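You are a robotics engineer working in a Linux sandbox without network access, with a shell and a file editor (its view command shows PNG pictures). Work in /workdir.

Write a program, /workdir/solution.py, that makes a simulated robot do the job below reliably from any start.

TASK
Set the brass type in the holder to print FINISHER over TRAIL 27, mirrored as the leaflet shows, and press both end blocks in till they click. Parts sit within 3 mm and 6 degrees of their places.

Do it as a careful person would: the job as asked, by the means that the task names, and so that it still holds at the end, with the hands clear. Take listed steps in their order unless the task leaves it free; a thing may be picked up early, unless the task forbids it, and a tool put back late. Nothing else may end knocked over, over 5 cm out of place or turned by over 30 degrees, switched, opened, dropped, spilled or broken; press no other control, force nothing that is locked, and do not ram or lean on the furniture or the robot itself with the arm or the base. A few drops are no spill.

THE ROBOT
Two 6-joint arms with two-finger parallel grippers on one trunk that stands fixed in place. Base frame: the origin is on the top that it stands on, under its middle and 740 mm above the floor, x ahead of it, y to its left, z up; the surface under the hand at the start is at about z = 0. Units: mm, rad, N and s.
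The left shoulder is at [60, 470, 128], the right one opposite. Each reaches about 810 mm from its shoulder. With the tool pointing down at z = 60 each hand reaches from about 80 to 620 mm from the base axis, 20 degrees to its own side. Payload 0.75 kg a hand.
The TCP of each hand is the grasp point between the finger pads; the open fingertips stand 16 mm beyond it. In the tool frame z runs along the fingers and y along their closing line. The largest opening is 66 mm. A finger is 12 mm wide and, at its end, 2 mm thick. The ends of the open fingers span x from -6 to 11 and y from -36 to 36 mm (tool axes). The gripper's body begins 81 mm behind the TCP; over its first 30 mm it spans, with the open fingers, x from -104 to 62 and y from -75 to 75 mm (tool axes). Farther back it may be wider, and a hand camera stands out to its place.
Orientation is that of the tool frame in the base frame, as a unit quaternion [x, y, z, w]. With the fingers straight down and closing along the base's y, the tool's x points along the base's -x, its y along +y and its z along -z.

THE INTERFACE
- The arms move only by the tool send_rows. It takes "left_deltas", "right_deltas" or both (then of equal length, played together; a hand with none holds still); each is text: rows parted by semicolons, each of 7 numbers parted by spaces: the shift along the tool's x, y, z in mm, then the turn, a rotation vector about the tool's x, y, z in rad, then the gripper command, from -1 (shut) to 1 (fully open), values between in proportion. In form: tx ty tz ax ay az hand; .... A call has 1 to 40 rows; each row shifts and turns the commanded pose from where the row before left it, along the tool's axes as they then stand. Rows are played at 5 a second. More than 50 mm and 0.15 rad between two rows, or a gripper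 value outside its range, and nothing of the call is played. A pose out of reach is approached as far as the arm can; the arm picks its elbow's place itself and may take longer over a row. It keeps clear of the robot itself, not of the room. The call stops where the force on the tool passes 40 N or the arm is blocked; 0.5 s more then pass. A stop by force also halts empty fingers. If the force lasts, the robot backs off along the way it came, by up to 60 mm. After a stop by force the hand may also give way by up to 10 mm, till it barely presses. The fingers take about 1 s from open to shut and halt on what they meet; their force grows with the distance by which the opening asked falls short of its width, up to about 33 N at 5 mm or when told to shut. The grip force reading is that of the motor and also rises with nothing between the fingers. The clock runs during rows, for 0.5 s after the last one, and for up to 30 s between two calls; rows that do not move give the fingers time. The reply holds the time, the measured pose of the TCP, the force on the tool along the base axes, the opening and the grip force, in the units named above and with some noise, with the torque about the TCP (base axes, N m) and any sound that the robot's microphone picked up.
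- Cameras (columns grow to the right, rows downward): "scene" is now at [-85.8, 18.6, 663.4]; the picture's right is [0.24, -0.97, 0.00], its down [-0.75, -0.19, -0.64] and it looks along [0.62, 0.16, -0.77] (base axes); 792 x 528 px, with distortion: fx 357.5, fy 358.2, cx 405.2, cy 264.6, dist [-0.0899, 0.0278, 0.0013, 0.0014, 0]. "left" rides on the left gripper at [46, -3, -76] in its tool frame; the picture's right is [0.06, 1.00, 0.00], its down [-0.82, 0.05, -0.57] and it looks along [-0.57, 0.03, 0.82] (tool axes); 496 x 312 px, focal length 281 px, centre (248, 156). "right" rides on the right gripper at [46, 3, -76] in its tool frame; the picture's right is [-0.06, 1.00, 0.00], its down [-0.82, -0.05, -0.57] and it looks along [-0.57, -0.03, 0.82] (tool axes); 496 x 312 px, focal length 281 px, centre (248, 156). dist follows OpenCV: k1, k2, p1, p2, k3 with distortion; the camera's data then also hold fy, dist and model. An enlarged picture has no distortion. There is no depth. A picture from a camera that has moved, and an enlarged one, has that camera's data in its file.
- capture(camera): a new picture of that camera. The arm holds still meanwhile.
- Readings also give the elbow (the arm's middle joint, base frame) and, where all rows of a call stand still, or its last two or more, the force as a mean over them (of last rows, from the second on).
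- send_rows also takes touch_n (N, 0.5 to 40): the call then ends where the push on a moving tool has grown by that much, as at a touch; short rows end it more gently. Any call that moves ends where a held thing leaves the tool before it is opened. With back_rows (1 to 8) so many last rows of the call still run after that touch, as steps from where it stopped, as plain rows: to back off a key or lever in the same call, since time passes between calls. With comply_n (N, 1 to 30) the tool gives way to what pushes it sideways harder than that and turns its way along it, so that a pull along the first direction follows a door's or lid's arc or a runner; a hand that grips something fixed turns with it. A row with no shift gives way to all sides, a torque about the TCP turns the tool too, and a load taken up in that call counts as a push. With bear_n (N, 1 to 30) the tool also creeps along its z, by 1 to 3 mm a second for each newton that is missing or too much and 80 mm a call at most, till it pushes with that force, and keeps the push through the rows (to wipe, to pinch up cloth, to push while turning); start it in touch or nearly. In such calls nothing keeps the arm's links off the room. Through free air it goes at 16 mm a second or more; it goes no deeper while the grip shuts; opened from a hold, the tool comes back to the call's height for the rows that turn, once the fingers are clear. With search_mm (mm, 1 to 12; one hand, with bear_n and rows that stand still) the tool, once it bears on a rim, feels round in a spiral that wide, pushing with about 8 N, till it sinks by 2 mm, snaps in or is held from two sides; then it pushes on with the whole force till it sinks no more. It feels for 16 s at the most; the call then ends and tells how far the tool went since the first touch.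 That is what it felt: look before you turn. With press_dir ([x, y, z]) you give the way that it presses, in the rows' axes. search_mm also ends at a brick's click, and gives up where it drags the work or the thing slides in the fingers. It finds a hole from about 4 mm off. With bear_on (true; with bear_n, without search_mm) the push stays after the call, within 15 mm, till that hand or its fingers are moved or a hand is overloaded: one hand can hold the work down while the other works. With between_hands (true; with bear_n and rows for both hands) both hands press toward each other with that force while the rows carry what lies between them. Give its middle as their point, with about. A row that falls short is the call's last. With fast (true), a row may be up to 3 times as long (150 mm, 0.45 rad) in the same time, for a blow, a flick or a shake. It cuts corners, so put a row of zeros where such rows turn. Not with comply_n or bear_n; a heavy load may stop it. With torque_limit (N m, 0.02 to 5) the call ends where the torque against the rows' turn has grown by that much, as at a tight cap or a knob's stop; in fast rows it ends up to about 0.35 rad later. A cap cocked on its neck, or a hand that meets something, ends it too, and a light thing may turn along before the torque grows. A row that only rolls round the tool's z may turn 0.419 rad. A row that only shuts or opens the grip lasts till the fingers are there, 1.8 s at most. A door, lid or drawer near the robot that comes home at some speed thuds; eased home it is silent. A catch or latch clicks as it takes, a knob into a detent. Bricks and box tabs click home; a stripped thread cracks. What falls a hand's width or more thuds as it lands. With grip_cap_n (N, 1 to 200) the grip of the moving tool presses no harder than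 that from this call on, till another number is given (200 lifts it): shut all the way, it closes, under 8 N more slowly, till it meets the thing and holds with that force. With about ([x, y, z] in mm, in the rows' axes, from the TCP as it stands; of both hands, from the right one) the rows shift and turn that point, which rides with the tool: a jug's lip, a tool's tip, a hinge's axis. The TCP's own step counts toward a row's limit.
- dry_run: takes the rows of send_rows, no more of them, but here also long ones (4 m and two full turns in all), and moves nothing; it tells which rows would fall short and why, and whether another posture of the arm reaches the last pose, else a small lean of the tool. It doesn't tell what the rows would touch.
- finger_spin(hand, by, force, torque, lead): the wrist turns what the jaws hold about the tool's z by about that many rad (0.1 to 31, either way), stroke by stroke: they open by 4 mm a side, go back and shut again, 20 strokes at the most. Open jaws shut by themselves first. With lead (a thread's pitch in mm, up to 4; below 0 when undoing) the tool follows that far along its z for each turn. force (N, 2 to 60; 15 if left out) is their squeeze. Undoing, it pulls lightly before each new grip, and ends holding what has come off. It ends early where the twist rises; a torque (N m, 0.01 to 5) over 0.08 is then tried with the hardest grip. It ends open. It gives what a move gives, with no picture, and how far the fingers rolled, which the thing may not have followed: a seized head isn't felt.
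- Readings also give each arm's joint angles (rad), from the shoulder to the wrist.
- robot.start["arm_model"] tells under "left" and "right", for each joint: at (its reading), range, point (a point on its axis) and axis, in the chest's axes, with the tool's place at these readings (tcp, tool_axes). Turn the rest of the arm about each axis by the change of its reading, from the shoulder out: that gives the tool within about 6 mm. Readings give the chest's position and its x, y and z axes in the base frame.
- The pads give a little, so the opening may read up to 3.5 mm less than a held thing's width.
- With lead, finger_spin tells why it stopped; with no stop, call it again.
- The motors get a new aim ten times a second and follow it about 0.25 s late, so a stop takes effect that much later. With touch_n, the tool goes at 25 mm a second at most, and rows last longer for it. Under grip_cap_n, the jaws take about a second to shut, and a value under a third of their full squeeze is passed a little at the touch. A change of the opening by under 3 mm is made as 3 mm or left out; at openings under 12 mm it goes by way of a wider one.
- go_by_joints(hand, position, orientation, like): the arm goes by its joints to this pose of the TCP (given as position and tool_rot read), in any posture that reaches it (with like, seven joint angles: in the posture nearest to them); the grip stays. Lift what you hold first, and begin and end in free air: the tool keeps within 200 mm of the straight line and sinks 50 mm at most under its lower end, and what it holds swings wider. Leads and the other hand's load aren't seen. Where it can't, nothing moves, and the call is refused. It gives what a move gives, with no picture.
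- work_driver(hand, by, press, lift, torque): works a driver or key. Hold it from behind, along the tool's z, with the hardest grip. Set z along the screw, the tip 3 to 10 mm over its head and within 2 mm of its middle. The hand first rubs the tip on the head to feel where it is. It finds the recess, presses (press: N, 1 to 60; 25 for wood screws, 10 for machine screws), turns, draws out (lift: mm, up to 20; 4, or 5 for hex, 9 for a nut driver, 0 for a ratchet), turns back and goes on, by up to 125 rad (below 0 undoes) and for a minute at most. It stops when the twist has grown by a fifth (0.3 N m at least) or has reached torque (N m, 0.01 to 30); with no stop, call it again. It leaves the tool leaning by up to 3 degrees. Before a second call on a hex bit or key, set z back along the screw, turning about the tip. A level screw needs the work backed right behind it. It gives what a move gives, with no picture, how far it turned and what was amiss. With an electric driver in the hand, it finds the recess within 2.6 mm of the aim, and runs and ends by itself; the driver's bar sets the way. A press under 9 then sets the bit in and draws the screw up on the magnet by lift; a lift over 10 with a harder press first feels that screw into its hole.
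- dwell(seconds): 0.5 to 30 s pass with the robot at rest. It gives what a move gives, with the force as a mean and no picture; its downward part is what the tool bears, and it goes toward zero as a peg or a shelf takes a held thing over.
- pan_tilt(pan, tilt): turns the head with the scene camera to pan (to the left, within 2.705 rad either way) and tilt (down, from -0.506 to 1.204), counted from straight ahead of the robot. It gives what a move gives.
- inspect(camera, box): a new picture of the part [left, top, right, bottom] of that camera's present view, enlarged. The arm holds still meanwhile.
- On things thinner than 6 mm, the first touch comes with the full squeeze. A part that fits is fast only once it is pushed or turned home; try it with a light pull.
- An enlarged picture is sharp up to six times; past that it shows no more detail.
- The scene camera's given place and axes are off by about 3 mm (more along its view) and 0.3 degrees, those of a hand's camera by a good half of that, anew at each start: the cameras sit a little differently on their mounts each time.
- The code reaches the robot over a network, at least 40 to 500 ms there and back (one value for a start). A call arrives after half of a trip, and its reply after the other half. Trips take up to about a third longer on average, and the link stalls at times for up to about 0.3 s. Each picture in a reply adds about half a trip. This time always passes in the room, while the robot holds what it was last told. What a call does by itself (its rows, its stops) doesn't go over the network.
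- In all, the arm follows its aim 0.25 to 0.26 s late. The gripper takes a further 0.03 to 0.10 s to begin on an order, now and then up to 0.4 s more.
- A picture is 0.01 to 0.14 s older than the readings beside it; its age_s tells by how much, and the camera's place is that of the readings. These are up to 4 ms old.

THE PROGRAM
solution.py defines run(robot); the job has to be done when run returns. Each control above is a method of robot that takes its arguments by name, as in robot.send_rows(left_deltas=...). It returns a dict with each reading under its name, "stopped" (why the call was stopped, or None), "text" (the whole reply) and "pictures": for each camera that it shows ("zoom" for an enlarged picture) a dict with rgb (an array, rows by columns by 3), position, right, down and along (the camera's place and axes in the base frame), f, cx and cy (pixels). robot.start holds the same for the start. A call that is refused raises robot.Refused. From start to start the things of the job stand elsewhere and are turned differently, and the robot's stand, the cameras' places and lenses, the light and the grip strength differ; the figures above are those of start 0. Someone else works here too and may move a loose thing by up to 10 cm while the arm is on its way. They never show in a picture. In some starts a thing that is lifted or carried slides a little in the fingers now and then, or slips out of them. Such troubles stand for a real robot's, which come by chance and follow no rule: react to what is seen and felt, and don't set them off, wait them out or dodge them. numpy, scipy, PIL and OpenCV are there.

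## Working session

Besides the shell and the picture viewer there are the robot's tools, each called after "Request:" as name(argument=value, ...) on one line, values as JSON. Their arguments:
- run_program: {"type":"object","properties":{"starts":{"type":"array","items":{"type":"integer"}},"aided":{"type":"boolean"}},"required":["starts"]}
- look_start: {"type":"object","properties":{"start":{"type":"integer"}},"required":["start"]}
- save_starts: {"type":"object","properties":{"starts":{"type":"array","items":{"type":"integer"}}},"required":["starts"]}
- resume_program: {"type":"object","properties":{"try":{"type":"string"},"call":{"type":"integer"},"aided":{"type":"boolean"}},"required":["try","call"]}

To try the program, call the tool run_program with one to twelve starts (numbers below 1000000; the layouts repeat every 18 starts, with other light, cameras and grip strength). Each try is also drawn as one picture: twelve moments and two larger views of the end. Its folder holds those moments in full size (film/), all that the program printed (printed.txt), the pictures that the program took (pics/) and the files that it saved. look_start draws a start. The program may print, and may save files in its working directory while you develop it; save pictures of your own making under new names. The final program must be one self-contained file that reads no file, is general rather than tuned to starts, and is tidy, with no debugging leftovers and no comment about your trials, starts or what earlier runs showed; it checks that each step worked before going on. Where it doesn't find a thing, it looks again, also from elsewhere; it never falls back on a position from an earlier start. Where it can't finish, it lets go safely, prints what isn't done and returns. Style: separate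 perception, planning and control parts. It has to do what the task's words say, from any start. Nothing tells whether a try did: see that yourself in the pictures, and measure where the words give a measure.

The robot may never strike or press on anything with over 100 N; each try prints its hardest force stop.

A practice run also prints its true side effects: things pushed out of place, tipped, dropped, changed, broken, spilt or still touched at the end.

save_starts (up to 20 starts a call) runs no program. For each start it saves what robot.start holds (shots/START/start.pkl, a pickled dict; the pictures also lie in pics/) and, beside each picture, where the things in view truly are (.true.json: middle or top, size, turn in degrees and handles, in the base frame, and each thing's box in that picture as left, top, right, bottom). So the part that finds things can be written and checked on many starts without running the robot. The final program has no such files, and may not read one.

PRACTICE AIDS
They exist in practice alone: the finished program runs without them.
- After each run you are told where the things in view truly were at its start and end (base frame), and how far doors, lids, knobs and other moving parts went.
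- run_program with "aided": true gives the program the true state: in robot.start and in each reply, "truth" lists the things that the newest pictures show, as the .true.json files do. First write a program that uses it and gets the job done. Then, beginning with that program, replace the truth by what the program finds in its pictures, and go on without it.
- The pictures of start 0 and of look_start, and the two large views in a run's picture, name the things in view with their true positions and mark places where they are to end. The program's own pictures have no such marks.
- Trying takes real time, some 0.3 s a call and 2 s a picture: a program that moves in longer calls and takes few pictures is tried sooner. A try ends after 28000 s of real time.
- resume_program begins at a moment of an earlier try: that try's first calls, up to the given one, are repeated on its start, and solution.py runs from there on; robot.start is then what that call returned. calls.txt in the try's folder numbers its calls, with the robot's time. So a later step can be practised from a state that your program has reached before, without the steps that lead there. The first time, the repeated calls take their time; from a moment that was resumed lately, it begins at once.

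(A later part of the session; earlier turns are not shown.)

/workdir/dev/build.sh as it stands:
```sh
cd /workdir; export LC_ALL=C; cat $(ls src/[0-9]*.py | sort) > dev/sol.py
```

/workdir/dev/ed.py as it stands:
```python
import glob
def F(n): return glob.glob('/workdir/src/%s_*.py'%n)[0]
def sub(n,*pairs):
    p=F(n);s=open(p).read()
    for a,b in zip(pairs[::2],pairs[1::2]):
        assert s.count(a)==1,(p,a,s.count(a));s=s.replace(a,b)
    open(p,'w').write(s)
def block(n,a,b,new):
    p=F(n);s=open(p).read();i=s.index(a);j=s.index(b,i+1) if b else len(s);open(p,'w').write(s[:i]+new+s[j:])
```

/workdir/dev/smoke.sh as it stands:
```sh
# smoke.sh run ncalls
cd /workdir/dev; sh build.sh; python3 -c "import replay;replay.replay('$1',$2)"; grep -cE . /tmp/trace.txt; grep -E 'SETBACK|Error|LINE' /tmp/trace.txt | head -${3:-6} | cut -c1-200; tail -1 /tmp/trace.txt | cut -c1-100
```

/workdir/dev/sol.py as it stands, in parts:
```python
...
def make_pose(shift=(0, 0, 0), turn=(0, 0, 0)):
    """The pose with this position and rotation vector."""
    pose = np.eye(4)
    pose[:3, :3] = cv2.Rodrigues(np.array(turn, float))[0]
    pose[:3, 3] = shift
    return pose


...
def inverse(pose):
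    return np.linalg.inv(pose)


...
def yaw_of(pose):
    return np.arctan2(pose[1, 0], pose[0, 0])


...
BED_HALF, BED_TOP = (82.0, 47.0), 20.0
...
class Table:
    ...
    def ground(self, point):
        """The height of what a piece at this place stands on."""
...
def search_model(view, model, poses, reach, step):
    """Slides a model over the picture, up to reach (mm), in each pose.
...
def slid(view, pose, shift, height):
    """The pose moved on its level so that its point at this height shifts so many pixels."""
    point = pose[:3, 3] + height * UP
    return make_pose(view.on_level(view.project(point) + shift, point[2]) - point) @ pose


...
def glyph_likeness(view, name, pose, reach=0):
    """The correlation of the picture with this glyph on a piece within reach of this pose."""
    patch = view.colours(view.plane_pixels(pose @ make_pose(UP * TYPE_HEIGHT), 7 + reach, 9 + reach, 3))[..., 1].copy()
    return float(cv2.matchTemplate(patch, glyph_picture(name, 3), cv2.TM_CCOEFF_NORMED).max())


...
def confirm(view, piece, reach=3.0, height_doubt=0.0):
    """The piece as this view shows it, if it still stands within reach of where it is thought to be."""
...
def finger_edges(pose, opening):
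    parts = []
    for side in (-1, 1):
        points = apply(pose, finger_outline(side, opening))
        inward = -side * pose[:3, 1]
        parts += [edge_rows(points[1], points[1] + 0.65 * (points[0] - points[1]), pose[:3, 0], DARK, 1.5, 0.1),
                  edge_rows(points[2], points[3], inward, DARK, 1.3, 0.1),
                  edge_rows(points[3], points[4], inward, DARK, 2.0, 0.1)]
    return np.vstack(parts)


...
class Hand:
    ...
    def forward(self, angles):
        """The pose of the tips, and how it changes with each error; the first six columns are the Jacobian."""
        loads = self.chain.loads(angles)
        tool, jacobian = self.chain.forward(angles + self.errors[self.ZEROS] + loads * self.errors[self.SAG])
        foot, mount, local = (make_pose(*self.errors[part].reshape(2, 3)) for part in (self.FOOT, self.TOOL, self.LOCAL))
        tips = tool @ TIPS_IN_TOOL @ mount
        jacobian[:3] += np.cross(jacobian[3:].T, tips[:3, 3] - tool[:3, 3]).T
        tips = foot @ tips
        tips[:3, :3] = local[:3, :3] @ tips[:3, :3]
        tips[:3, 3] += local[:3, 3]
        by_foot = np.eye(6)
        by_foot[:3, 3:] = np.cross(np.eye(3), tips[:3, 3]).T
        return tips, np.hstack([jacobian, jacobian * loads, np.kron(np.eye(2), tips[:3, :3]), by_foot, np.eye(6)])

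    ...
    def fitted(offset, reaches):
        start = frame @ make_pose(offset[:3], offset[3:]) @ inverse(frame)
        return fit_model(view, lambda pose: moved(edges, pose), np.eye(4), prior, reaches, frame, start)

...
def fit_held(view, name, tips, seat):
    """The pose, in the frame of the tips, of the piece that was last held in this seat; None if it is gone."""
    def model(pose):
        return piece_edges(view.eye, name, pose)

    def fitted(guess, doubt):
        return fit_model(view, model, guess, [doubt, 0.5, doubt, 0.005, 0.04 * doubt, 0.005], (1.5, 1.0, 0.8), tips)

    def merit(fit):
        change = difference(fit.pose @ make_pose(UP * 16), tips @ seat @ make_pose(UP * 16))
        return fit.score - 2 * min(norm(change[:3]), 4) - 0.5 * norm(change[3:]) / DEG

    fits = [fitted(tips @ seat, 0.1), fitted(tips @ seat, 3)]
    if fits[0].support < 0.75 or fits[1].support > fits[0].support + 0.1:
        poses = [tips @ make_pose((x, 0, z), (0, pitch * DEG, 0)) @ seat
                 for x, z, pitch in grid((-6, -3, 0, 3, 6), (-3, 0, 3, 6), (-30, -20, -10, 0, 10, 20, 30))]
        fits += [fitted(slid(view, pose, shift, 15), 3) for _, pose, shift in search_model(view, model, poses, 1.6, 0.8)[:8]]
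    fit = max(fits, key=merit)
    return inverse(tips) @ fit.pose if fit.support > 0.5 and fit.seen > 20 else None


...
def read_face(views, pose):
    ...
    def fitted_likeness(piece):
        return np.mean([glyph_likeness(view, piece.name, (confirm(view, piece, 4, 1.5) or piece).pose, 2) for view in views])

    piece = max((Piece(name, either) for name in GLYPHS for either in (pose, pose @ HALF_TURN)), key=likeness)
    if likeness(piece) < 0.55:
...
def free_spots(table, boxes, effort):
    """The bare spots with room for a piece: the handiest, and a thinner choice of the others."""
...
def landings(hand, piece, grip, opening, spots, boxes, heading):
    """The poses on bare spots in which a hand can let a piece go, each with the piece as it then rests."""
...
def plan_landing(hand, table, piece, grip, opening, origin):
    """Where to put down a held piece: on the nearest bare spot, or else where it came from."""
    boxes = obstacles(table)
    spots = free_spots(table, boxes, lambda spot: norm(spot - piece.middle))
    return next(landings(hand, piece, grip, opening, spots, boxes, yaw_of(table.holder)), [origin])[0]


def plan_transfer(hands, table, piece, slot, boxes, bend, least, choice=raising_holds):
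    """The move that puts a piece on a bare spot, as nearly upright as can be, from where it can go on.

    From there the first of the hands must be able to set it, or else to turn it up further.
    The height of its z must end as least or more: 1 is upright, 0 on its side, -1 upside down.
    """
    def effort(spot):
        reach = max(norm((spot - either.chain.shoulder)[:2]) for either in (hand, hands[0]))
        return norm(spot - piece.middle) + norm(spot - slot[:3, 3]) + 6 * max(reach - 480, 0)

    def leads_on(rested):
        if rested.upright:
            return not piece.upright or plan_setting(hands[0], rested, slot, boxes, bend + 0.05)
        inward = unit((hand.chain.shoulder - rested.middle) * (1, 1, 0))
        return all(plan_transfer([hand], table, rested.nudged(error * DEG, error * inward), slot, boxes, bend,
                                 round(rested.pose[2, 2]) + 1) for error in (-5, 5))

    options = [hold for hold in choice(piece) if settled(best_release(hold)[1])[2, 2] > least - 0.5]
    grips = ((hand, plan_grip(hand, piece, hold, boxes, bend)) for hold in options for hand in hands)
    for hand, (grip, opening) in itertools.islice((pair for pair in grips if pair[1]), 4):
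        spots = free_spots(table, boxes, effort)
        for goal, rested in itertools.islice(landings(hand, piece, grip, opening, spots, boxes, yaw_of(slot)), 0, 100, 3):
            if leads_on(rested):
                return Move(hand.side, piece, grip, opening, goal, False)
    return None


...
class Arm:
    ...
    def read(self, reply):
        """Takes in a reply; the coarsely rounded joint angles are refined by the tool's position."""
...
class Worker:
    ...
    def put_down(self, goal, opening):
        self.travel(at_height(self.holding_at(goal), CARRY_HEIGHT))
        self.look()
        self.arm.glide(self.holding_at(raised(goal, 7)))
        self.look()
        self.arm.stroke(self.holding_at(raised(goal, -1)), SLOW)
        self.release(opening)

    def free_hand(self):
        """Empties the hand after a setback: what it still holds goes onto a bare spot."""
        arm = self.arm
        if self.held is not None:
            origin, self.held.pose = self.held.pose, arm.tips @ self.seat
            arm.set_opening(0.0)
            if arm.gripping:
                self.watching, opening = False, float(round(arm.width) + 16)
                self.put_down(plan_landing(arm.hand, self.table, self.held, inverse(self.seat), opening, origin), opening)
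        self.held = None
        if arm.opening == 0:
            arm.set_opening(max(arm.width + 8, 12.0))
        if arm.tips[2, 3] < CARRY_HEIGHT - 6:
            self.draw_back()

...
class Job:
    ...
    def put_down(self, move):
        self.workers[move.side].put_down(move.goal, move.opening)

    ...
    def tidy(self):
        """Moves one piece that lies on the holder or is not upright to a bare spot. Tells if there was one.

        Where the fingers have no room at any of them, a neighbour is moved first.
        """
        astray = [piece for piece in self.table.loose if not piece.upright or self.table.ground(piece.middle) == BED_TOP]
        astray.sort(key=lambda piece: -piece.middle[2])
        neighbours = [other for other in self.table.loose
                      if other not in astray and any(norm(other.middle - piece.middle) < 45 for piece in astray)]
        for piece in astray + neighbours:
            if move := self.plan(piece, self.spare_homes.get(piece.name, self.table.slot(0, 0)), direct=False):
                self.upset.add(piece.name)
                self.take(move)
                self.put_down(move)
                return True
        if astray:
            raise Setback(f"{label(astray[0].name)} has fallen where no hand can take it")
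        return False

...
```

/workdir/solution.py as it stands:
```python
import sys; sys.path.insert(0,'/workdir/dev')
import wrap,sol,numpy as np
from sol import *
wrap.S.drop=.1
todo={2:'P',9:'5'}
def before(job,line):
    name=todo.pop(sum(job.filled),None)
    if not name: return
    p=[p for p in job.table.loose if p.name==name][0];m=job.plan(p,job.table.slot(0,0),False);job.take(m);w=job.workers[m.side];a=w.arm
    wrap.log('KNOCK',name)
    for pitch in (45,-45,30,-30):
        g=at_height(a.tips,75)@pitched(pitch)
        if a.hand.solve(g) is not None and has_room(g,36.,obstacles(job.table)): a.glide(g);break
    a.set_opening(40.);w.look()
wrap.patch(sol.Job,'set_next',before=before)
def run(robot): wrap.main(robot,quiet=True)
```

View /tmp/a.png

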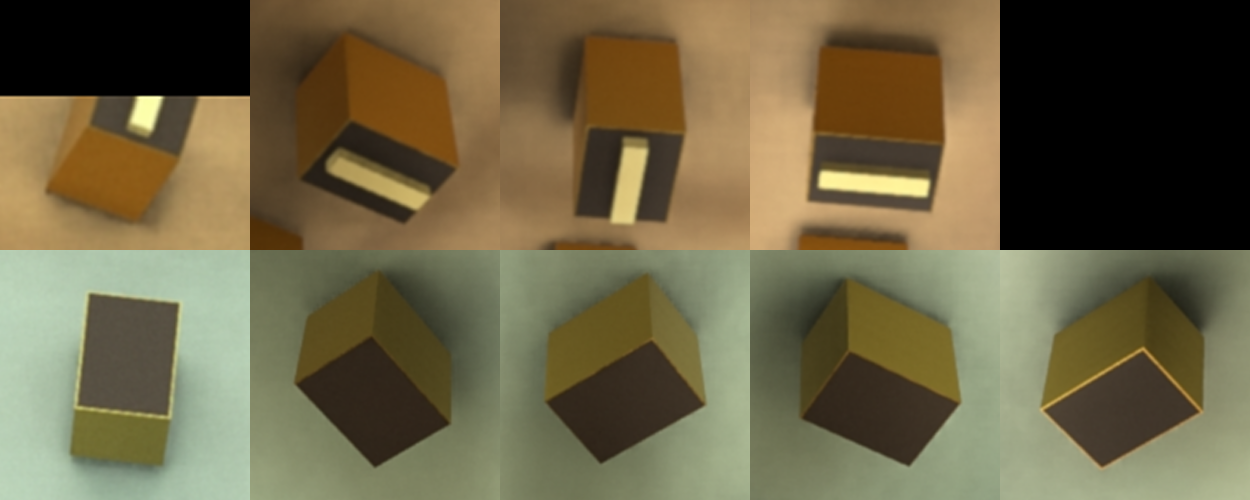

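```bash
cd /workdir/dev; cat > /tmp/e.py <<'E'
from ed import *
sub(3,'''    for side in (-1, 1):
        root = np.array([(-5, 45, -75.0), (22, 45, -66.0), (23.5, 5, -62.0)]) * (1, side, 1) + (0, side * opening / 2, 0)
''','''    knuckle = np.array([(-5, 45, -75.0), (22, 45, -66.0), (23.5, 5, -62.0)])
    for side in (-1, 1):
        root = knuckle * (1, side, 1) + (0, side * opening / 2, 0)
''')
sub(5,'''        foot, mount, local = (make_pose(*self.errors[part].reshape(2, 3)) for part in (self.FOOT, self.TOOL, self.LOCAL))
''','''        foot, mount, local = (make_pose(*self.errors[part].reshape(2, 3))
                              for part in (self.FOOT, self.TOOL, self.LOCAL))
''','''        fits += [fitted(slid(view, pose, shift, 15), 3) for _, pose, shift in search_model(view, model, poses, 1.6, 0.8)[:8]]
''','''        found = search_model(view, model, poses, 1.6, 0.8)
        fits += [fitted(slid(view, pose, shift, 15), 3) for _, pose, shift in found[:8]]
''')
sub('5b','''        return np.mean([glyph_likeness(view, piece.name, (confirm(view, piece, 4, 1.5) or piece).pose, 2) for view in views])
''','''        return np.mean([glyph_likeness(view, piece.name, (confirm(view, piece, 4, 1.5) or piece).pose, 2)
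                        for view in views])
''')
sub(6,'''        spots = free_spots(table, boxes, effort)
        for goal, rested in itertools.islice(landings(hand, piece, grip, opening, spots, boxes, yaw_of(slot)), 0, 100, 3):
''','''        ends = landings(hand, piece, grip, opening, free_spots(table, boxes, effort), boxes, yaw_of(slot))
        for goal, rested in itertools.islice(ends, 0, 100, 3):
''')
sub(8,'''                self.put_down(plan_landing(arm.hand, self.table, self.held, inverse(self.seat), opening, origin), opening)
''','''                goal = plan_landing(arm.hand, self.table, self.held, inverse(self.seat), opening, origin)
                self.put_down(goal, opening)
''','''        astray = [piece for piece in self.table.loose if not piece.upright or self.table.ground(piece.middle) == BED_TOP]
''','''        astray = [piece for piece in self.table.loose
                  if not piece.upright or self.table.ground(piece.middle) == BED_TOP]
''')
E
python3 -c "exec(open('/tmp/e.py').read())"; sh build.sh; awk 'length>120' sol.py | wc -l; sh smoke.sh 027_start36 100; cp sol.py sol_030.py; cp sol.py ../solution.py; grep -nE "open\(|pickle|import os|import sys|truth|#.*(start|run |trial)" ../solution.py; grep -n "#" ../solution.py | grep -v "====" | cut -c1-170; cat ev.py
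```

```text
0
Setback: the F has slipped out of the fingers.
114
  24    0.0 SETBACK the F has slipped out of the fingers
 100    0.0   glide l [159.2  18.4  68. ] miss [-0.  -0.3 -0.9  0.  -0.2  0.2] F10
21:# Geometry
95:# The things of the job
97:# Each thing's frame lies under its middle. The holder's x points to the red stops and its
98:# y to the first line; a piece that is set has the holder's axes.
100:BLANK, BLOCK = " ", "#"
120:# The mirrored faces seen from above, in tenths of a mm; the metal lies left of each loop.
247:# Perception: pictures and the fitting of edge models
249:# An edge model is an array with one row for each sample: its point, the edge's direction,
250:# the outward direction, a tone (RGB weights whose sum falls outward) and its slack in mm.
489:# Perception: how each thing looks
561:    # A wall of the relief that faces the camera may look like the glyph or like its dark ground.
644:# Perception: the table through the head camera
900:# Perception: where a hand truly is, and what it holds
902:# A hand's pose is that of its "tips": the point between the fingers' ends, with the tool's axes.
905:CRANK = 0.195  # the elbow's reading with the arm straight
906:LEAST_WRIST_BEND = 0.15  # nearer to straight, the joints on both sides of the wrist whirl round
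907:FOOT_RADIUS = 120.0  # the robot keeps the core of its gripper this far from the axis of the arm's foot
1107:# Perception: a piece that lies anyhow, from several views
1206:        # The body is nearly a cube, so each of its quarter turns is tried as well.
1295:# Planning
1297:# A grip is the pose of the tips in the frame of the piece that they hold.
1304:ELBOW_BENDS = (0.88, 0.63, 0.35)  # a nearly straight arm is the last resort: friction drowns what it feels
1305:MOST_LEAN = 21 * DEG  # a piece that is let go leaning less than this is sure to tip onto its lowest side
1587:# Control
1964:# The job
1967:PATIENCE = 16  # rounds in a row without a further piece set
"compact event list: ev.py run [from to]"
import sys,re
lo,hi=map(int,sys.argv[2:4]) if len(sys.argv)>2 else (0,1e9);out=[];hot=False;last=""
I=lambda s:','.join('%.0f'%float(x) for x in re.findall(r'-?[\d.]+',s))
F=lambda s:','.join(('%.1f'%float(x)).replace('-0.0','0').replace('0.0','0').replace('1.0','1') for x in re.findall(r'-?[\d.]+',s))
for l in open(f'/workdir/runs/{sys.argv[1]}/trace.txt'):
    w=l.split()
    if len(w)<3 or not w[0].isdigit():
        if 'Error' in l: out.append(l)
        continue
    if not lo<=int(w[0])<=hi: continue
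    b=re.findall(r'\[(.*?)\]',l);n=re.search(r"None|'.'",l);n=n and n.group(0).strip("'").replace('None','?').replace(' ','_')
    if w[2]=='TAKE':
        last=n
        if hot: out.append(f"{w[3][0]}{n}>{'set' if 'final' in l else I(b[2])} p{l.split('pitch ')[1].split()[0]};");hot=False
    elif w[2]=='SETBACK': out.append('\n'+w[0]+' '+('slip '+last if 'slipped' in l or 'left the tool' in l else ' '.join(w[3:])[:60])+':')
    elif w[2]=='SURVEY': hot=True
    elif w[2]=='FALLEN': out.append(f"{w[0]}:v{w[3]} {w[4]}"+(f" {n}@{I(b[0])} u{F(b[1])}" if b else ''))
    elif w[2]=='STANDING': out.append(f"{w[0]}:st {w[3]}@{I(b[0])}")
    elif w[2]=='PLAN': out.append('plan'+w[3][0]+w[4])
print(' '.join(out))
```

Request:
run_program(starts=[200,201,202,203,204,205,206,207,208,209,210,211])

```text
start 200: the program ran to its end; ended at 4027 s after 1643 calls; force stops 0; side effects: none; picture: runs/030_start200/film.png
truly, at the start (base frame, mm): letter f type middle [456.0, -57.0, 18.0], turned -108.0 degrees; letter i type middle [255.0, 392.0, 18.0], turned -55.0 degrees; letter n type middle [240.0, 326.0, 18.0], turned -55.0 degrees; letter i type middle [395.0, -85.0, 18.0], turned -108.0 degrees; letter s type middle [491.0, -115.0, 18.0], turned -108.0 degrees; letter h type middle [322.0, 384.0, 18.0], turned -55.0 degrees; letter e type middle [429.0, -143.0, 18.0], turned -108.0 degrees; letter r type middle [307.0, 318.0, 18.0], turned -55.0 degrees; letter t type middle [266.0, 289.0, 18.0], turned -55.0 degrees; letter r type middle [504.0, -72.0, 18.0], turned -108.0 degrees; letter a type middle [296.0, 420.0, 18.0], turned -55.0 degrees; letter i type middle [382.0, -128.0, 18.0], turned -108.0 degrees; letter l type middle [281.0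, 355.0, 18.0], turned -55.0 degrees; blank space type middle [443.0, -100.0, 17.0], turned -108.0 degrees; figure two type middle [348.0, 347.0, 18.0], turned -55.0 degrees; figure seven type middle [409.0, -42.0, 18.0], turned -108.0 degrees
truly, at the end (base frame, mm): letter f type middle [407.0, 107.0, 34.0], turned -90.0 degrees; letter i type middle [407.0, 152.0, 34.0], turned -90.0 degrees; letter n type middle [407.0, 137.0, 34.0], turned -90.0 degrees; letter i type middle [103.0, 8.0, 12.0], turned -96.0 degrees; letter s type middle [407.0, 167.0, 34.0], turned -90.0 degrees; letter h type middle [407.0, 182.0, 34.0], turned -90.0 degrees; letter e type middle [407.0, 197.0, 34.0], turned -90.0 degrees; letter r type middle [407.0, 212.0, 34.0], turned -90.0 degrees; letter t type middle [353.0, 107.0, 34.0], turned -90.0 degrees; letter r type middle [353.0, 122.0, 34.0], turned -90.0 degrees; letter a type middle [353.0, 137.0, 34.0], turned -90.0 degrees; letter i type middle [407.0, 122.0, 34.0], turned -90.0 degrees; letter l type middle [281.0, 355.0, 18.0], turned -55.0 degrees; blank space type middle [443.0, -100.0, 17.0], turned -108.0 degrees; figure two type middle [348.0, 347.0, 18.0], turned -55.0 degrees; figure seven type middle [409.0, -42.0, 18.0], turned -108.0 degrees
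Setback: the I is not where it was.
Setback: the left arm was stopped in row 6 (left hand): the held thing left the tool.
Setback: the left arm was stopped in row 17 (left hand): the held thing left the tool.
Setback: the I is not in sight.
Setback: the I is not in sight.
Setback: the I is not in sight.
Setback: the I is not in sight.
Setback: the I is not in sight.
Setback: the I is not in sight.
Setback: the I is not in sight.
Setback: the I is not in sight.
Setback: the I is not in sight.
Setback: the I is not in sight.
Setback: the I is not in sight.
Setback: the I is not in sight.
Setback: the I is not in sight.
Setback: the I is not in sight.
Setback: the I is not in sight.
Setback: the I is not in sight.
Setback: the I is not in sight.
Not done: the end block of the line "FINISHER" is not clicked in; "IL 27" of the line "TRAIL 27" is not set; the end block of the line "TRAIL 27" is not clicked in.

start 201: the program ran to its end; ended at 912 s after 582 calls; force stops 0; side effects: none; picture: runs/030_start201/film.png
truly, at the start (base frame, mm): letter f type middle [472.0, -35.0, 18.0], turned -112.0 degrees; letter i type middle [369.0, 432.0, 18.0], turned -66.0 degrees; letter n type middle [342.0, 370.0, 18.0], turned -66.0 degrees; letter i type middle [409.0, -58.0, 18.0], turned -112.0 degrees; letter s type middle [502.0, -95.0, 18.0], turned -112.0 degrees; letter h type middle [433.0, 411.0, 18.0], turned -66.0 degrees; letter e type middle [439.0, -118.0, 18.0], turned -112.0 degrees; letter r type middle [406.0, 350.0, 18.0], turned -66.0 degrees; letter t type middle [360.0, 329.0, 18.0], turned -66.0 degrees; letter r type middle [519.0, -53.0, 18.0], turned -112.0 degrees; letter a type middle [414.0, 452.0, 18.0], turned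 -66.0 degrees; letter i type middle [392.0, -99.0, 18.0], turned -112.0 degrees; letter l type middle [387.0, 391.0, 18.0], turned -66.0 degrees; blank space type middle [455.0, -76.0, 17.0], turned -112.0 degrees; figure two type middle [451.0, 370.0, 18.0], turned -66.0 degrees; figure seven type middle [426.0, -16.0, 18.0], turned -112.0 degrees
truly, at the end (base frame, mm): letter f type middle [407.0, 107.0, 34.0], turned -90.0 degrees; letter i type middle [353.0, 152.0, 34.0], turned -90.0 degrees; letter n type middle [407.0, 137.0, 34.0], turned -90.0 degrees; letter i type middle [407.0, 122.0, 34.0], turned -90.0 degrees; letter s type middle [407.0, 167.0, 34.0], turned -90.0 degrees; letter h type middle [407.0, 182.0, 34.0], turned -90.0 degrees; letter e type middle [407.0, 197.0, 34.0], turned -90.0 degrees; letter r type middle [407.0, 212.0, 34.0], turned -90.0 degrees; letter t type middle [353.0, 107.0, 34.0], turned -90.0 degrees; letter r type middle [353.0, 122.0, 34.0], turned -90.0 degrees; letter a type middle [353.0, 137.0, 34.0], turned -90.0 degrees; letter i type middle [407.0, 152.0, 34.0], turned -90.0 degrees; letter l type middle [353.0, 167.0, 34.0], turned -90.0 degrees; blank space type middle [353.0, 182.0, 33.0], turned -90.0 degrees; figure two type middle [353.0, 197.0, 34.0], turned -90.0 degrees; figure seven type middle [353.0, 212.0, 34.0], turned -90.0 degrees
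Both lines are set and both end blocks have clicked.

start 202: the program ran to its end; ended at 799 s after 493 calls; force stops 0; side effects: none; picture: runs/030_start202/film.png
truly, at the start (base frame, mm): letter f type middle [341.0, 4.0, 18.0], turned -88.0 degrees; letter i type middle [263.0, 446.0, 18.0], turned -84.0 degrees; letter n type middle [218.0, 396.0, 18.0], turned -84.0 degrees; letter i type middle [292.0, -43.0, 18.0], turned -88.0 degrees; letter s type middle [392.0, -40.0, 18.0], turned -88.0 degrees; letter h type middle [318.0, 407.0, 18.0], turned -84.0 degrees; letter e type middle [343.0, -86.0, 18.0], turned -88.0 degrees; letter r type middle [273.0, 357.0, 18.0], turned -84.0 degrees; letter t type middle [223.0, 351.0, 18.0], turned -84.0 degrees; letter r type middle [391.0, 5.0, 18.0], turned -88.0 degrees; letter a type middle [313.0, 452.0, 18.0], turned -84.0 degrees; letter i type middle [293.0, -88.0, 18.0], turned -88.0 degrees; letter l type middle [268.0, 402.0, 18.0], turned -84.0 degrees; blank space type middle [342.0, -41.0, 17.0], turned -88.0 degrees; figure two type middle [323.0, 363.0, 18.0], turned -84.0 degrees; figure seven type middle [291.0, 2.0, 18.0], turned -88.0 degrees
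truly, at the end (base frame, mm): letter f type middle [407.0, 107.0, 34.0], turned -90.0 degrees; letter i type middle [353.0, 152.0, 34.0], turned -90.0 degrees; letter n type middle [407.0, 137.0, 34.0], turned -90.0 degrees; letter i type middle [407.0, 122.0, 34.0], turned -90.0 degrees; letter s type middle [407.0, 167.0, 34.0], turned -90.0 degrees; letter h type middle [407.0, 182.0, 34.0], turned -90.0 degrees; letter e type middle [407.0, 197.0, 34.0], turned -90.0 degrees; letter r type middle [407.0, 213.0, 34.0], turned -89.0 degrees; letter t type middle [353.0, 107.0, 34.0], turned -90.0 degrees; letter r type middle [353.0, 122.0, 34.0], turned -90.0 degrees; letter a type middle [353.0, 137.0, 34.0], turned -90.0 degrees; letter i type middle [407.0, 152.0, 34.0], turned -90.0 degrees; letter l type middle [353.0, 167.0, 34.0], turned -90.0 degrees; blank space type middle [353.0, 182.0, 33.0], turned -90.0 degrees; figure two type middle [353.0, 197.0, 34.0], turned -90.0 degrees; figure seven type middle [353.0, 212.0, 34.0], turned -90.0 degrees
Setback: the R is not where it was.
Both lines are set and both end blocks have clicked.

start 203: the program ran to its end; ended at 1081 s after 673 calls; force stops 0; side effects: none; picture: runs/030_start203/film.png
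truly, at the start (base frame, mm): letter f type middle [182.0, -102.0, 18.0], turned -108.0 degrees; letter i type middle [338.0, 368.0, 18.0], turned -80.0 degrees; letter n type middle [296.0, 315.0, 18.0], turned -80.0 degrees; letter i type middle [120.0, -129.0, 18.0], turned -108.0 degrees; letter s type middle [215.0, -160.0, 18.0], turned -108.0 degrees; letter h type middle [394.0, 332.0, 18.0], turned -80.0 degrees; letter e type middle [154.0, -188.0, 18.0], turned -108.0 degrees; letter r type middle [353.0, 279.0, 18.0], turned -80.0 degrees; letter t type middle [303.0, 271.0, 18.0], turned -80.0 degrees; letter r type middle [229.0, -117.0, 18.0], turned -108.0 degrees; letter a type middle [387.0, 376.0, 18.0], turned -80.0 degrees; letter i type middle [106.0, -172.0, 18.0], turned -108.0 degrees; letter l type middle [345.0, 324.0, 18.0], turned -80.0 degrees; blank space type middle [168.0, -145.0, 17.0], turned -108.0 degrees; figure two type middle [402.0, 288.0, 18.0], turned -80.0 degrees; figure seven type middle [134.0, -87.0, 18.0], turned -108.0 degrees
truly, at the end (base frame, mm): letter f type middle [307.0, 7.0, 34.0], turned -90.0 degrees; letter i type middle [253.0, 52.0, 34.0], turned -90.0 degrees; letter n type middle [307.0, 37.0, 34.0], turned -90.0 degrees; letter i type middle [307.0, 22.0, 34.0], turned -90.0 degrees; letter s type middle [307.0, 67.0, 34.0], turned -90.0 degrees; letter h type middle [307.0, 82.0, 34.0], turned -90.0 degrees; letter e type middle [307.0, 97.0, 34.0], turned -90.0 degrees; letter r type middle [307.0, 112.0, 34.0], turned -90.0 degrees; letter t type middle [253.0, 7.0, 34.0], turned -90.0 degrees; letter r type middle [253.0, 22.0, 34.0], turned -90.0 degrees; letter a type middle [253.0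, 37.0, 34.0], turned -90.0 degrees; letter i type middle [307.0, 52.0, 34.0], turned -90.0 degrees; letter l type middle [253.0, 67.0, 34.0], turned -90.0 degrees; blank space type middle [253.0, 82.0, 33.0], turned -90.0 degrees; figure two type middle [253.0, 97.0, 34.0], turned -90.0 degrees; figure seven type middle [253.0, 112.0, 34.0], turned -90.0 degrees
Setback: the S is not where it was.
Both lines are set and both end blocks have clicked.

start 204: the program ran to its end; ended at 823 s after 547 calls; force stops 0; side effects: none; picture: runs/030_start204/film.png
truly, at the start (base frame, mm): letter f type middle [365.0, -34.0, 18.0], turned -82.0 degrees; letter i type middle [273.0, 452.0, 18.0], turned -91.0 degrees; letter n type middle [222.0, 408.0, 18.0], turned -91.0 degrees; letter i type middle [322.0, -86.0, 18.0], turned -82.0 degrees; letter s type middle [421.0, -72.0, 18.0], turned -82.0 degrees; letter h type middle [322.0, 406.0, 18.0], turned -91.0 degrees; letter e type middle [378.0, -124.0, 18.0], turned -82.0 degrees; letter r type middle [272.0, 362.0, 18.0], turned -91.0 degrees; letter t type middle [222.0, 363.0, 18.0], turned -91.0 degrees; letter r type middle [415.0, -28.0, 18.0], turned -82.0 degrees; letter a type middle [323.0, 451.0, 18.0], turned -91.0 degrees; letter i type middle [328.0, -131.0, 18.0], turned -82.0 degrees; letter l type middle [272.0, 407.0, 18.0], turned -91.0 degrees; blank space type middle [372.0, -79.0, 17.0], turned -82.0 degrees; figure two type middle [322.0, 361.0, 18.0], turned -91.0 degrees; figure seven type middle [316.0, -41.0, 18.0], turned -82.0 degrees
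truly, at the end (base frame, mm): letter f type middle [407.0, 107.0, 34.0], turned -90.0 degrees; letter i type middle [353.0, 152.0, 34.0], turned -90.0 degrees; letter n type middle [407.0, 137.0, 34.0], turned -90.0 degrees; letter i type middle [407.0, 122.0, 34.0], turned -90.0 degrees; letter s type middle [407.0, 167.0, 34.0], turned -91.0 degrees; letter h type middle [407.0, 182.0, 34.0], turned -91.0 degrees; letter e type middle [407.0, 197.0, 34.0], turned -91.0 degrees; letter r type middle [407.0, 212.0, 34.0], turned -90.0 degrees; letter t type middle [353.0, 107.0, 34.0], turned -90.0 degrees; letter r type middle [353.0, 122.0, 34.0], turned -90.0 degrees; letter a type middle [353.0, 137.0, 34.0], turned -90.0 degrees; letter i type middle [407.0, 152.0, 34.0], turned -91.0 degrees; letter l type middle [353.0, 167.0, 34.0], turned -90.0 degrees; blank space type middle [353.0, 182.0, 33.0], turned -90.0 degrees; figure two type middle [353.0, 197.0, 34.0], turned -90.0 degrees; figure seven type middle [353.0, 212.0, 34.0], turned -90.0 degrees
Both lines are set and both end blocks have clicked.

start 205: the program ran to its end; ended at 1079 s after 585 calls; force stops 0; side effects: none; picture: runs/030_start205/film.png
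truly, at the start (base frame, mm): letter f type middle [203.0, -120.0, 18.0], turned -93.0 degrees; letter i type middle [338.0, 376.0, 18.0], turned -116.0 degrees; letter n type middle [273.0, 358.0, 18.0], turned -116.0 degrees; letter i type middle [152.0, -163.0, 18.0], turned -93.0 degrees; letter s type middle [251.0, -167.0, 18.0], turned -93.0 degrees; letter h type middle [363.0, 313.0, 18.0], turned -116.0 degrees; letter e type middle [199.0, -210.0, 18.0], turned -93.0 degrees; letter r type middle [298.0, 295.0, 18.0], turned -116.0 degrees; letter t type middle [253.0, 317.0, 18.0], turned -116.0 degrees; letter r type middle [253.0, -123.0, 18.0], turned -93.0 degrees; letter a type middle [383.0, 354.0, 18.0], turned -116.0 degrees; letter i type middle [149.0, -208.0, 18.0], turned -93.0 degrees; letter l type middle [318.0, 335.0, 18.0], turned -116.0 degrees; blank space type middle [201.0, -165.0, 17.0], turned -93.0 degrees; figure two type middle [343.0, 273.0, 18.0], turned -116.0 degrees; figure seven type middle [154.0, -118.0, 18.0], turned -93.0 degrees
truly, at the end (base frame, mm): letter f type middle [307.0, 7.0, 34.0], turned -90.0 degrees; letter i type middle [253.0, 52.0, 34.0], turned -90.0 degrees; letter n type middle [307.0, 37.0, 34.0], turned -90.0 degrees; letter i type middle [307.0, 22.0, 34.0], turned -90.0 degrees; letter s type middle [307.0, 67.0, 34.0], turned -90.0 degrees; letter h type middle [307.0, 82.0, 34.0], turned -90.0 degrees; letter e type middle [307.0, 97.0, 34.0], turned -90.0 degrees; letter r type middle [307.0, 112.0, 34.0], turned -90.0 degrees; letter t type middle [253.0, 7.0, 34.0], turned -90.0 degrees; letter r type middle [253.0, 22.0, 34.0], turned -90.0 degrees; letter a type middle [253.0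, 37.0, 34.0], turned -90.0 degrees; letter i type middle [307.0, 52.0, 34.0], turned -90.0 degrees; letter l type middle [253.0, 67.0, 34.0], turned -90.0 degrees; blank space type middle [253.0, 83.0, 33.0], turned -90.0 degrees; figure two type middle [253.0, 98.0, 34.0], turned -90.0 degrees; figure seven type middle [253.0, 114.0, 34.0], turned -89.0 degrees
Both lines are set and both end blocks have clicked.

start 206: the program ran to its end; ended at 791 s after 463 calls; force stops 0; side effects: none; picture: runs/030_start206/film.png
truly, at the start (base frame, mm): letter f type middle [282.0, -14.0, 18.0], turned -109.0 degrees; letter i type middle [289.0, 480.0, 18.0], turned -79.0 degrees; letter n type middle [249.0, 426.0, 18.0], turned -79.0 degrees; letter i type middle [220.0, -40.0, 18.0], turned -109.0 degrees; letter s type middle [315.0, -73.0, 18.0], turned -109.0 degrees; letter h type middle [347.0, 445.0, 18.0], turned -79.0 degrees; letter e type middle [253.0, -99.0, 18.0], turned -109.0 degrees; letter r type middle [306.0, 391.0, 18.0], turned -79.0 degrees; letter t type middle [257.0, 382.0, 18.0], turned -79.0 degrees; letter r type middle [330.0, -30.0, 18.0], turned -109.0 degrees; letter a type middle [338.0, 489.0, 18.0], turned -79.0 degrees; letter i type middle [206.0, -83.0, 18.0], turned -109.0 degrees; letter l type middle [298.0, 436.0, 18.0], turned -79.0 degrees; blank space type middle [268.0, -56.0, 17.0], turned -109.0 degrees; figure two type middle [355.0, 401.0, 18.0], turned -79.0 degrees; figure seven type middle [235.0, 2.0, 18.0], turned -109.0 degrees
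truly, at the end (base frame, mm): letter f type middle [307.0, 107.0, 34.0], turned -90.0 degrees; letter i type middle [253.0, 152.0, 34.0], turned -90.0 degrees; letter n type middle [307.0, 137.0, 34.0], turned -90.0 degrees; letter i type middle [307.0, 122.0, 34.0], turned -90.0 degrees; letter s type middle [307.0, 167.0, 34.0], turned -90.0 degrees; letter h type middle [307.0, 182.0, 34.0], turned -90.0 degrees; letter e type middle [307.0, 197.0, 34.0], turned -90.0 degrees; letter r type middle [307.0, 212.0, 34.0], turned -90.0 degrees; letter t type middle [253.0, 107.0, 34.0], turned -90.0 degrees; letter r type middle [253.0, 122.0, 34.0], turned -90.0 degrees; letter a type middle [253.0, 137.0, 34.0], turned -90.0 degrees; letter i type middle [307.0, 152.0, 34.0], turned -90.0 degrees; letter l type middle [253.0, 167.0, 34.0], turned -90.0 degrees; blank space type middle [253.0, 182.0, 33.0], turned -90.0 degrees; figure two type middle [253.0, 197.0, 34.0], turned -90.0 degrees; figure seven type middle [253.0, 212.0, 34.0], turned -90.0 degrees
Setback: the left arm was stopped in row 6 (left hand): the held thing left the tool.
Both lines are set and both end blocks have clicked.

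start 207: the program ran to its end; ended at 913 s after 577 calls; force stops 0; side effects: none; picture: runs/030_start207/film.png
truly, at the start (base frame, mm): letter f type middle [281.0, -44.0, 18.0], turned -72.0 degrees; letter i type middle [379.0, 467.0, 18.0], turned -91.0 degrees; letter n type middle [328.0, 423.0, 18.0], turned -91.0 degrees; letter i type middle [248.0, -102.0, 18.0], turned -72.0 degrees; letter s type middle [343.0, -71.0, 18.0], turned -72.0 degrees; letter h type middle [428.0, 421.0, 18.0], turned -91.0 degrees; letter e type middle [309.0, -130.0, 18.0], turned -72.0 degrees; letter r type middle [377.0, 377.0, 18.0], turned -91.0 degrees; letter t type middle [327.0, 378.0, 18.0], turned -91.0 degrees; letter r type middle [329.0, -29.0, 18.0], turned -72.0 degrees; letter a type middle [429.0, 466.0, 18.0], turned -91.0 degrees; letter i type middle [262.0, -145.0, 18.0], turned -72.0 degrees; letter l type middle [378.0, 422.0, 18.0], turned -91.0 degrees; blank space type middle [295.0, -87.0, 17.0], turned -72.0 degrees; figure two type middle [427.0, 376.0, 18.0], turned -91.0 degrees; figure seven type middle [234.0, -60.0, 18.0], turned -72.0 degrees
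truly, at the end (base frame, mm): letter f type middle [407.0, 107.0, 34.0], turned -90.0 degrees; letter i type middle [407.0, 152.0, 34.0], turned -90.0 degrees; letter n type middle [407.0, 137.0, 34.0], turned -90.0 degrees; letter i type middle [407.0, 122.0, 34.0], turned -90.0 degrees; letter s type middle [407.0, 167.0, 34.0], turned -90.0 degrees; letter h type middle [407.0, 182.0, 34.0], turned -90.0 degrees; letter e type middle [407.0, 197.0, 34.0], turned -90.0 degrees; letter r type middle [407.0, 213.0, 34.0], turned -90.0 degrees; letter t type middle [353.0, 107.0, 34.0], turned -90.0 degrees; letter r type middle [353.0, 122.0, 34.0], turned -90.0 degrees; letter a type middle [353.0, 137.0, 34.0], turned -90.0 degrees; letter i type middle [353.0, 152.0, 34.0], turned -90.0 degrees; letter l type middle [353.0, 167.0, 34.0], turned -90.0 degrees; blank space type middle [353.0, 182.0, 33.0], turned -90.0 degrees; figure two type middle [353.0, 197.0, 34.0], turned -90.0 degrees; figure seven type middle [353.0, 212.0, 34.0], turned -90.0 degrees
Setback: the S is not where it was.
Both lines are set and both end blocks have clicked.

start 208: the program ran to its end; ended at 1456 s after 800 calls; force stops 0; side effects: none; picture: runs/030_start208/film.png
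truly, at the start (base frame, mm): letter f type middle [229.0, -81.0, 18.0], turned -119.0 degrees; letter i type middle [358.0, 306.0, 18.0], turned -115.0 degrees; letter n type middle [294.0, 287.0, 18.0], turned -115.0 degrees; letter i type middle [163.0, -96.0, 18.0], turned -119.0 degrees; letter s type middle [251.0, -145.0, 18.0], turned -119.0 degrees; letter h type middle [385.0, 244.0, 18.0], turned -115.0 degrees; letter e type middle [185.0, -160.0, 18.0], turned -119.0 degrees; letter r type middle [320.0, 225.0, 18.0], turned -115.0 degrees; letter t type middle [275.0, 246.0, 18.0], turned -115.0 degrees; letter r type middle [273.0, -105.0, 18.0], turned -119.0 degrees; letter a type middle [404.0, 285.0, 18.0], turned -115.0 degrees; letter i type middle [142.0, -136.0, 18.0], turned -119.0 degrees; letter l type middle [339.0, 266.0, 18.0], turned -115.0 degrees; blank space type middle [207.0, -120.0, 17.0], turned -119.0 degrees; figure two type middle [365.0, 204.0, 18.0], turned -115.0 degrees; figure seven type middle [185.0, -57.0, 18.0], turned -119.0 degrees
truly, at the end (base frame, mm): letter f type middle [307.0, 7.0, 34.0], turned -90.0 degrees; letter i type middle [253.0, 52.0, 34.0], turned -90.0 degrees; letter n type middle [307.0, 37.0, 34.0], turned -90.0 degrees; letter i type middle [307.0, 22.0, 34.0], turned -90.0 degrees; letter s type middle [307.0, 67.0, 34.0], turned -90.0 degrees; letter h type middle [307.0, 82.0, 34.0], turned -90.0 degrees; letter e type middle [307.0, 97.0, 34.0], turned -90.0 degrees; letter r type middle [307.0, 113.0, 34.0], turned -90.0 degrees; letter t type middle [253.0, 7.0, 34.0], turned -90.0 degrees; letter r type middle [253.0, 22.0, 34.0], turned -90.0 degrees; letter a type middle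 [253.0, 37.0, 34.0], turned -90.0 degrees; letter i type middle [307.0, 52.0, 34.0], turned -90.0 degrees; letter l type middle [253.0, 67.0, 34.0], turned -90.0 degrees; blank space type middle [253.0, 82.0, 33.0], turned -90.0 degrees; figure two type middle [253.0, 97.0, 34.0], turned -89.0 degrees; figure seven type middle [253.0, 112.0, 34.0], turned -90.0 degrees
Setback: the I is not where it was.
Setback: the left arm was stopped in row 6 (left hand): the held thing left the tool.
Setback: the left arm was stopped in row 6 (left hand): the held thing left the tool.
Both lines are set and both end blocks have clicked.

start 209: the program ran to its end; ended at 1081 s after 606 calls; force stops 0; side effects: none; picture: runs/030_start209/film.png
truly, at the start (base frame, mm): letter f type middle [386.0, -44.0, 18.0], turned -86.0 degrees; letter i type middle [336.0, 440.0, 18.0], turned -78.0 degrees; letter n type middle [296.0, 386.0, 18.0], turned -78.0 degrees; letter i type middle [339.0, -92.0, 18.0], turned -86.0 degrees; letter s type middle [438.0, -85.0, 18.0], turned -86.0 degrees; letter h type middle [394.0, 406.0, 18.0], turned -78.0 degrees; letter e type middle [391.0, -134.0, 18.0], turned -86.0 degrees; letter r type middle [354.0, 352.0, 18.0], turned -78.0 degrees; letter t type middle [306.0, 342.0, 18.0], turned -78.0 degrees; letter r type middle [436.0, -40.0, 18.0], turned -86.0 degrees; letter a type middle [385.0, 450.0, 18.0], turned -78.0 degrees; letter i type middle [342.0, -137.0, 18.0], turned -86.0 degrees; letter l type middle [345.0, 396.0, 18.0], turned -78.0 degrees; blank space type middle [389.0, -89.0, 17.0], turned -86.0 degrees; figure two type middle [403.0, 362.0, 18.0], turned -78.0 degrees; figure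 seven type middle [336.0, -47.0, 18.0], turned -86.0 degrees
truly, at the end (base frame, mm): letter f type middle [407.0, 107.0, 34.0], turned -90.0 degrees; letter i type middle [407.0, 152.0, 34.0], turned -90.0 degrees; letter n type middle [407.0, 137.0, 34.0], turned -90.0 degrees; letter i type middle [407.0, 122.0, 34.0], turned -90.0 degrees; letter s type middle [407.0, 167.0, 34.0], turned -90.0 degrees; letter h type middle [407.0, 182.0, 34.0], turned -90.0 degrees; letter e type middle [407.0, 197.0, 34.0], turned -90.0 degrees; letter r type middle [407.0, 213.0, 34.0], turned -90.0 degrees; letter t type middle [353.0, 107.0, 34.0], turned -90.0 degrees; letter r type middle [353.0, 122.0, 34.0], turned -90.0 degrees; letter a type middle [353.0, 137.0, 34.0], turned -90.0 degrees; letter i type middle [353.0, 152.0, 34.0], turned -90.0 degrees; letter l type middle [353.0, 167.0, 34.0], turned -90.0 degrees; blank space type middle [353.0, 182.0, 33.0], turned -90.0 degrees; figure two type middle [353.0, 197.0, 34.0], turned -90.0 degrees; figure seven type middle [353.0, 212.0, 34.0], turned -90.0 degrees
Setback: the F is not where it was.
Both lines are set and both end blocks have clicked.

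start 210: the program ran to its end; ended at 920 s after 608 calls; force stops 0; side effects: none; picture: runs/030_start210/film.png
truly, at the start (base frame, mm): letter f type middle [402.0, -38.0, 18.0], turned -122.0 degrees; letter i type middle [329.0, 428.0, 18.0], turned -84.0 degrees; letter n type middle [284.0, 378.0, 18.0], turned -84.0 degrees; letter i type middle [336.0, -50.0, 18.0], turned -122.0 degrees; letter s type middle [421.0, -103.0, 18.0], turned -122.0 degrees; letter h type middle [384.0, 389.0, 18.0], turned -84.0 degrees; letter e type middle [355.0, -115.0, 18.0], turned -122.0 degrees; letter r type middle [339.0, 338.0, 18.0], turned -84.0 degrees; letter t type middle [289.0, 333.0, 18.0], turned -84.0 degrees; letter r type middle [445.0, -64.0, 18.0], turned -122.0 degrees; letter a type middle [379.0, 433.0, 18.0], turned -84.0 degrees; letter i type middle [313.0, -89.0, 18.0], turned -122.0 degrees; letter l type middle [334.0, 383.0, 18.0], turned -84.0 degrees; blank space type middle [379.0, -77.0, 17.0], turned -122.0 degrees; figure two type middle [389.0, 344.0, 18.0], turned -84.0 degrees; figure seven type middle [360.0, -12.0, 18.0], turned -122.0 degrees
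truly, at the end (base frame, mm): letter f type middle [407.0, 107.0, 34.0], turned -90.0 degrees; letter i type middle [353.0, 152.0, 34.0], turned -90.0 degrees; letter n type middle [407.0, 137.0, 34.0], turned -90.0 degrees; letter i type middle [407.0, 122.0, 34.0], turned -90.0 degrees; letter s type middle [407.0, 167.0, 34.0], turned -89.0 degrees; letter h type middle [407.0, 182.0, 34.0], turned -89.0 degrees; letter e type middle [407.0, 198.0, 34.0], turned -89.0 degrees; letter r type middle [407.0, 213.0, 34.0], turned -90.0 degrees; letter t type middle [353.0, 107.0, 34.0], turned -90.0 degrees; letter r type middle [353.0, 122.0, 34.0], turned -90.0 degrees; letter a type middle [353.0, 137.0, 34.0], turned -90.0 degrees; letter i type middle [407.0, 152.0, 34.0], turned -90.0 degrees; letter l type middle [353.0, 167.0, 34.0], turned -90.0 degrees; blank space type middle [353.0, 182.0, 33.0], turned -90.0 degrees; figure two type middle [353.0, 197.0, 34.0], turned -90.0 degrees; figure seven type middle [353.0, 212.0, 34.0], turned -90.0 degrees
Setback: the F is not where it was.
Both lines are set and both end blocks have clicked.

start 211: the program ran to its end; ended at 941 s after 589 calls; force stops 0; side effects: none; picture: runs/030_start211/film.png
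truly, at the start (base frame, mm): letter f type middle [402.0, -61.0, 18.0], turned -92.0 degrees; letter i type middle [365.0, 457.0, 18.0], turned -62.0 degrees; letter n type middle [342.0, 393.0, 18.0], turned -62.0 degrees; letter i type middle [351.0, -104.0, 18.0], turned -92.0 degrees; letter s type middle [450.0, -108.0, 18.0], turned -92.0 degrees; letter h type middle [431.0, 441.0, 18.0], turned -62.0 degrees; letter e type middle [399.0, -151.0, 18.0], turned -92.0 degrees; letter r type middle [408.0, 377.0, 18.0], turned -62.0 degrees; letter t type middle [364.0, 354.0, 18.0], turned -62.0 degrees; letter r type middle [452.0, -63.0, 18.0], turned -92.0 degrees; letter a type middle [409.0, 480.0, 18.0], turned -62.0 degrees; letter i type middle [349.0, -149.0, 18.0], turned -92.0 degrees; letter l type middle [387.0, 417.0, 18.0], turned -62.0 degrees; blank space type middle [401.0, -106.0, 17.0], turned -92.0 degrees; figure two type middle [452.0, 401.0, 18.0], turned -62.0 degrees; figure seven type middle [352.0, -59.0, 18.0], turned -92.0 degrees
truly, at the end (base frame, mm): letter f type middle [407.0, 107.0, 34.0], turned -90.0 degrees; letter i type middle [353.0, 152.0, 34.0], turned -90.0 degrees; letter n type middle [407.0, 137.0, 34.0], turned -90.0 degrees; letter i type middle [407.0, 122.0, 34.0], turned -90.0 degrees; letter s type middle [407.0, 167.0, 34.0], turned -90.0 degrees; letter h type middle [407.0, 182.0, 34.0], turned -90.0 degrees; letter e type middle [407.0, 197.0, 34.0], turned -90.0 degrees; letter r type middle [407.0, 212.0, 34.0], turned -90.0 degrees; letter t type middle [353.0, 107.0, 34.0], turned -90.0 degrees; letter r type middle [353.0, 122.0, 34.0], turned -90.0 degrees; letter a type middle [353.0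, 137.0, 34.0], turned -90.0 degrees; letter i type middle [407.0, 152.0, 34.0], turned -90.0 degrees; letter l type middle [353.0, 167.0, 34.0], turned -90.0 degrees; blank space type middle [353.0, 182.0, 33.0], turned -90.0 degrees; figure two type middle [353.0, 197.0, 34.0], turned -90.0 degrees; figure seven type middle [353.0, 212.0, 34.0], turned -90.0 degrees
Setback: the F is not where it was.
Both lines are set and both end blocks have clicked.
```

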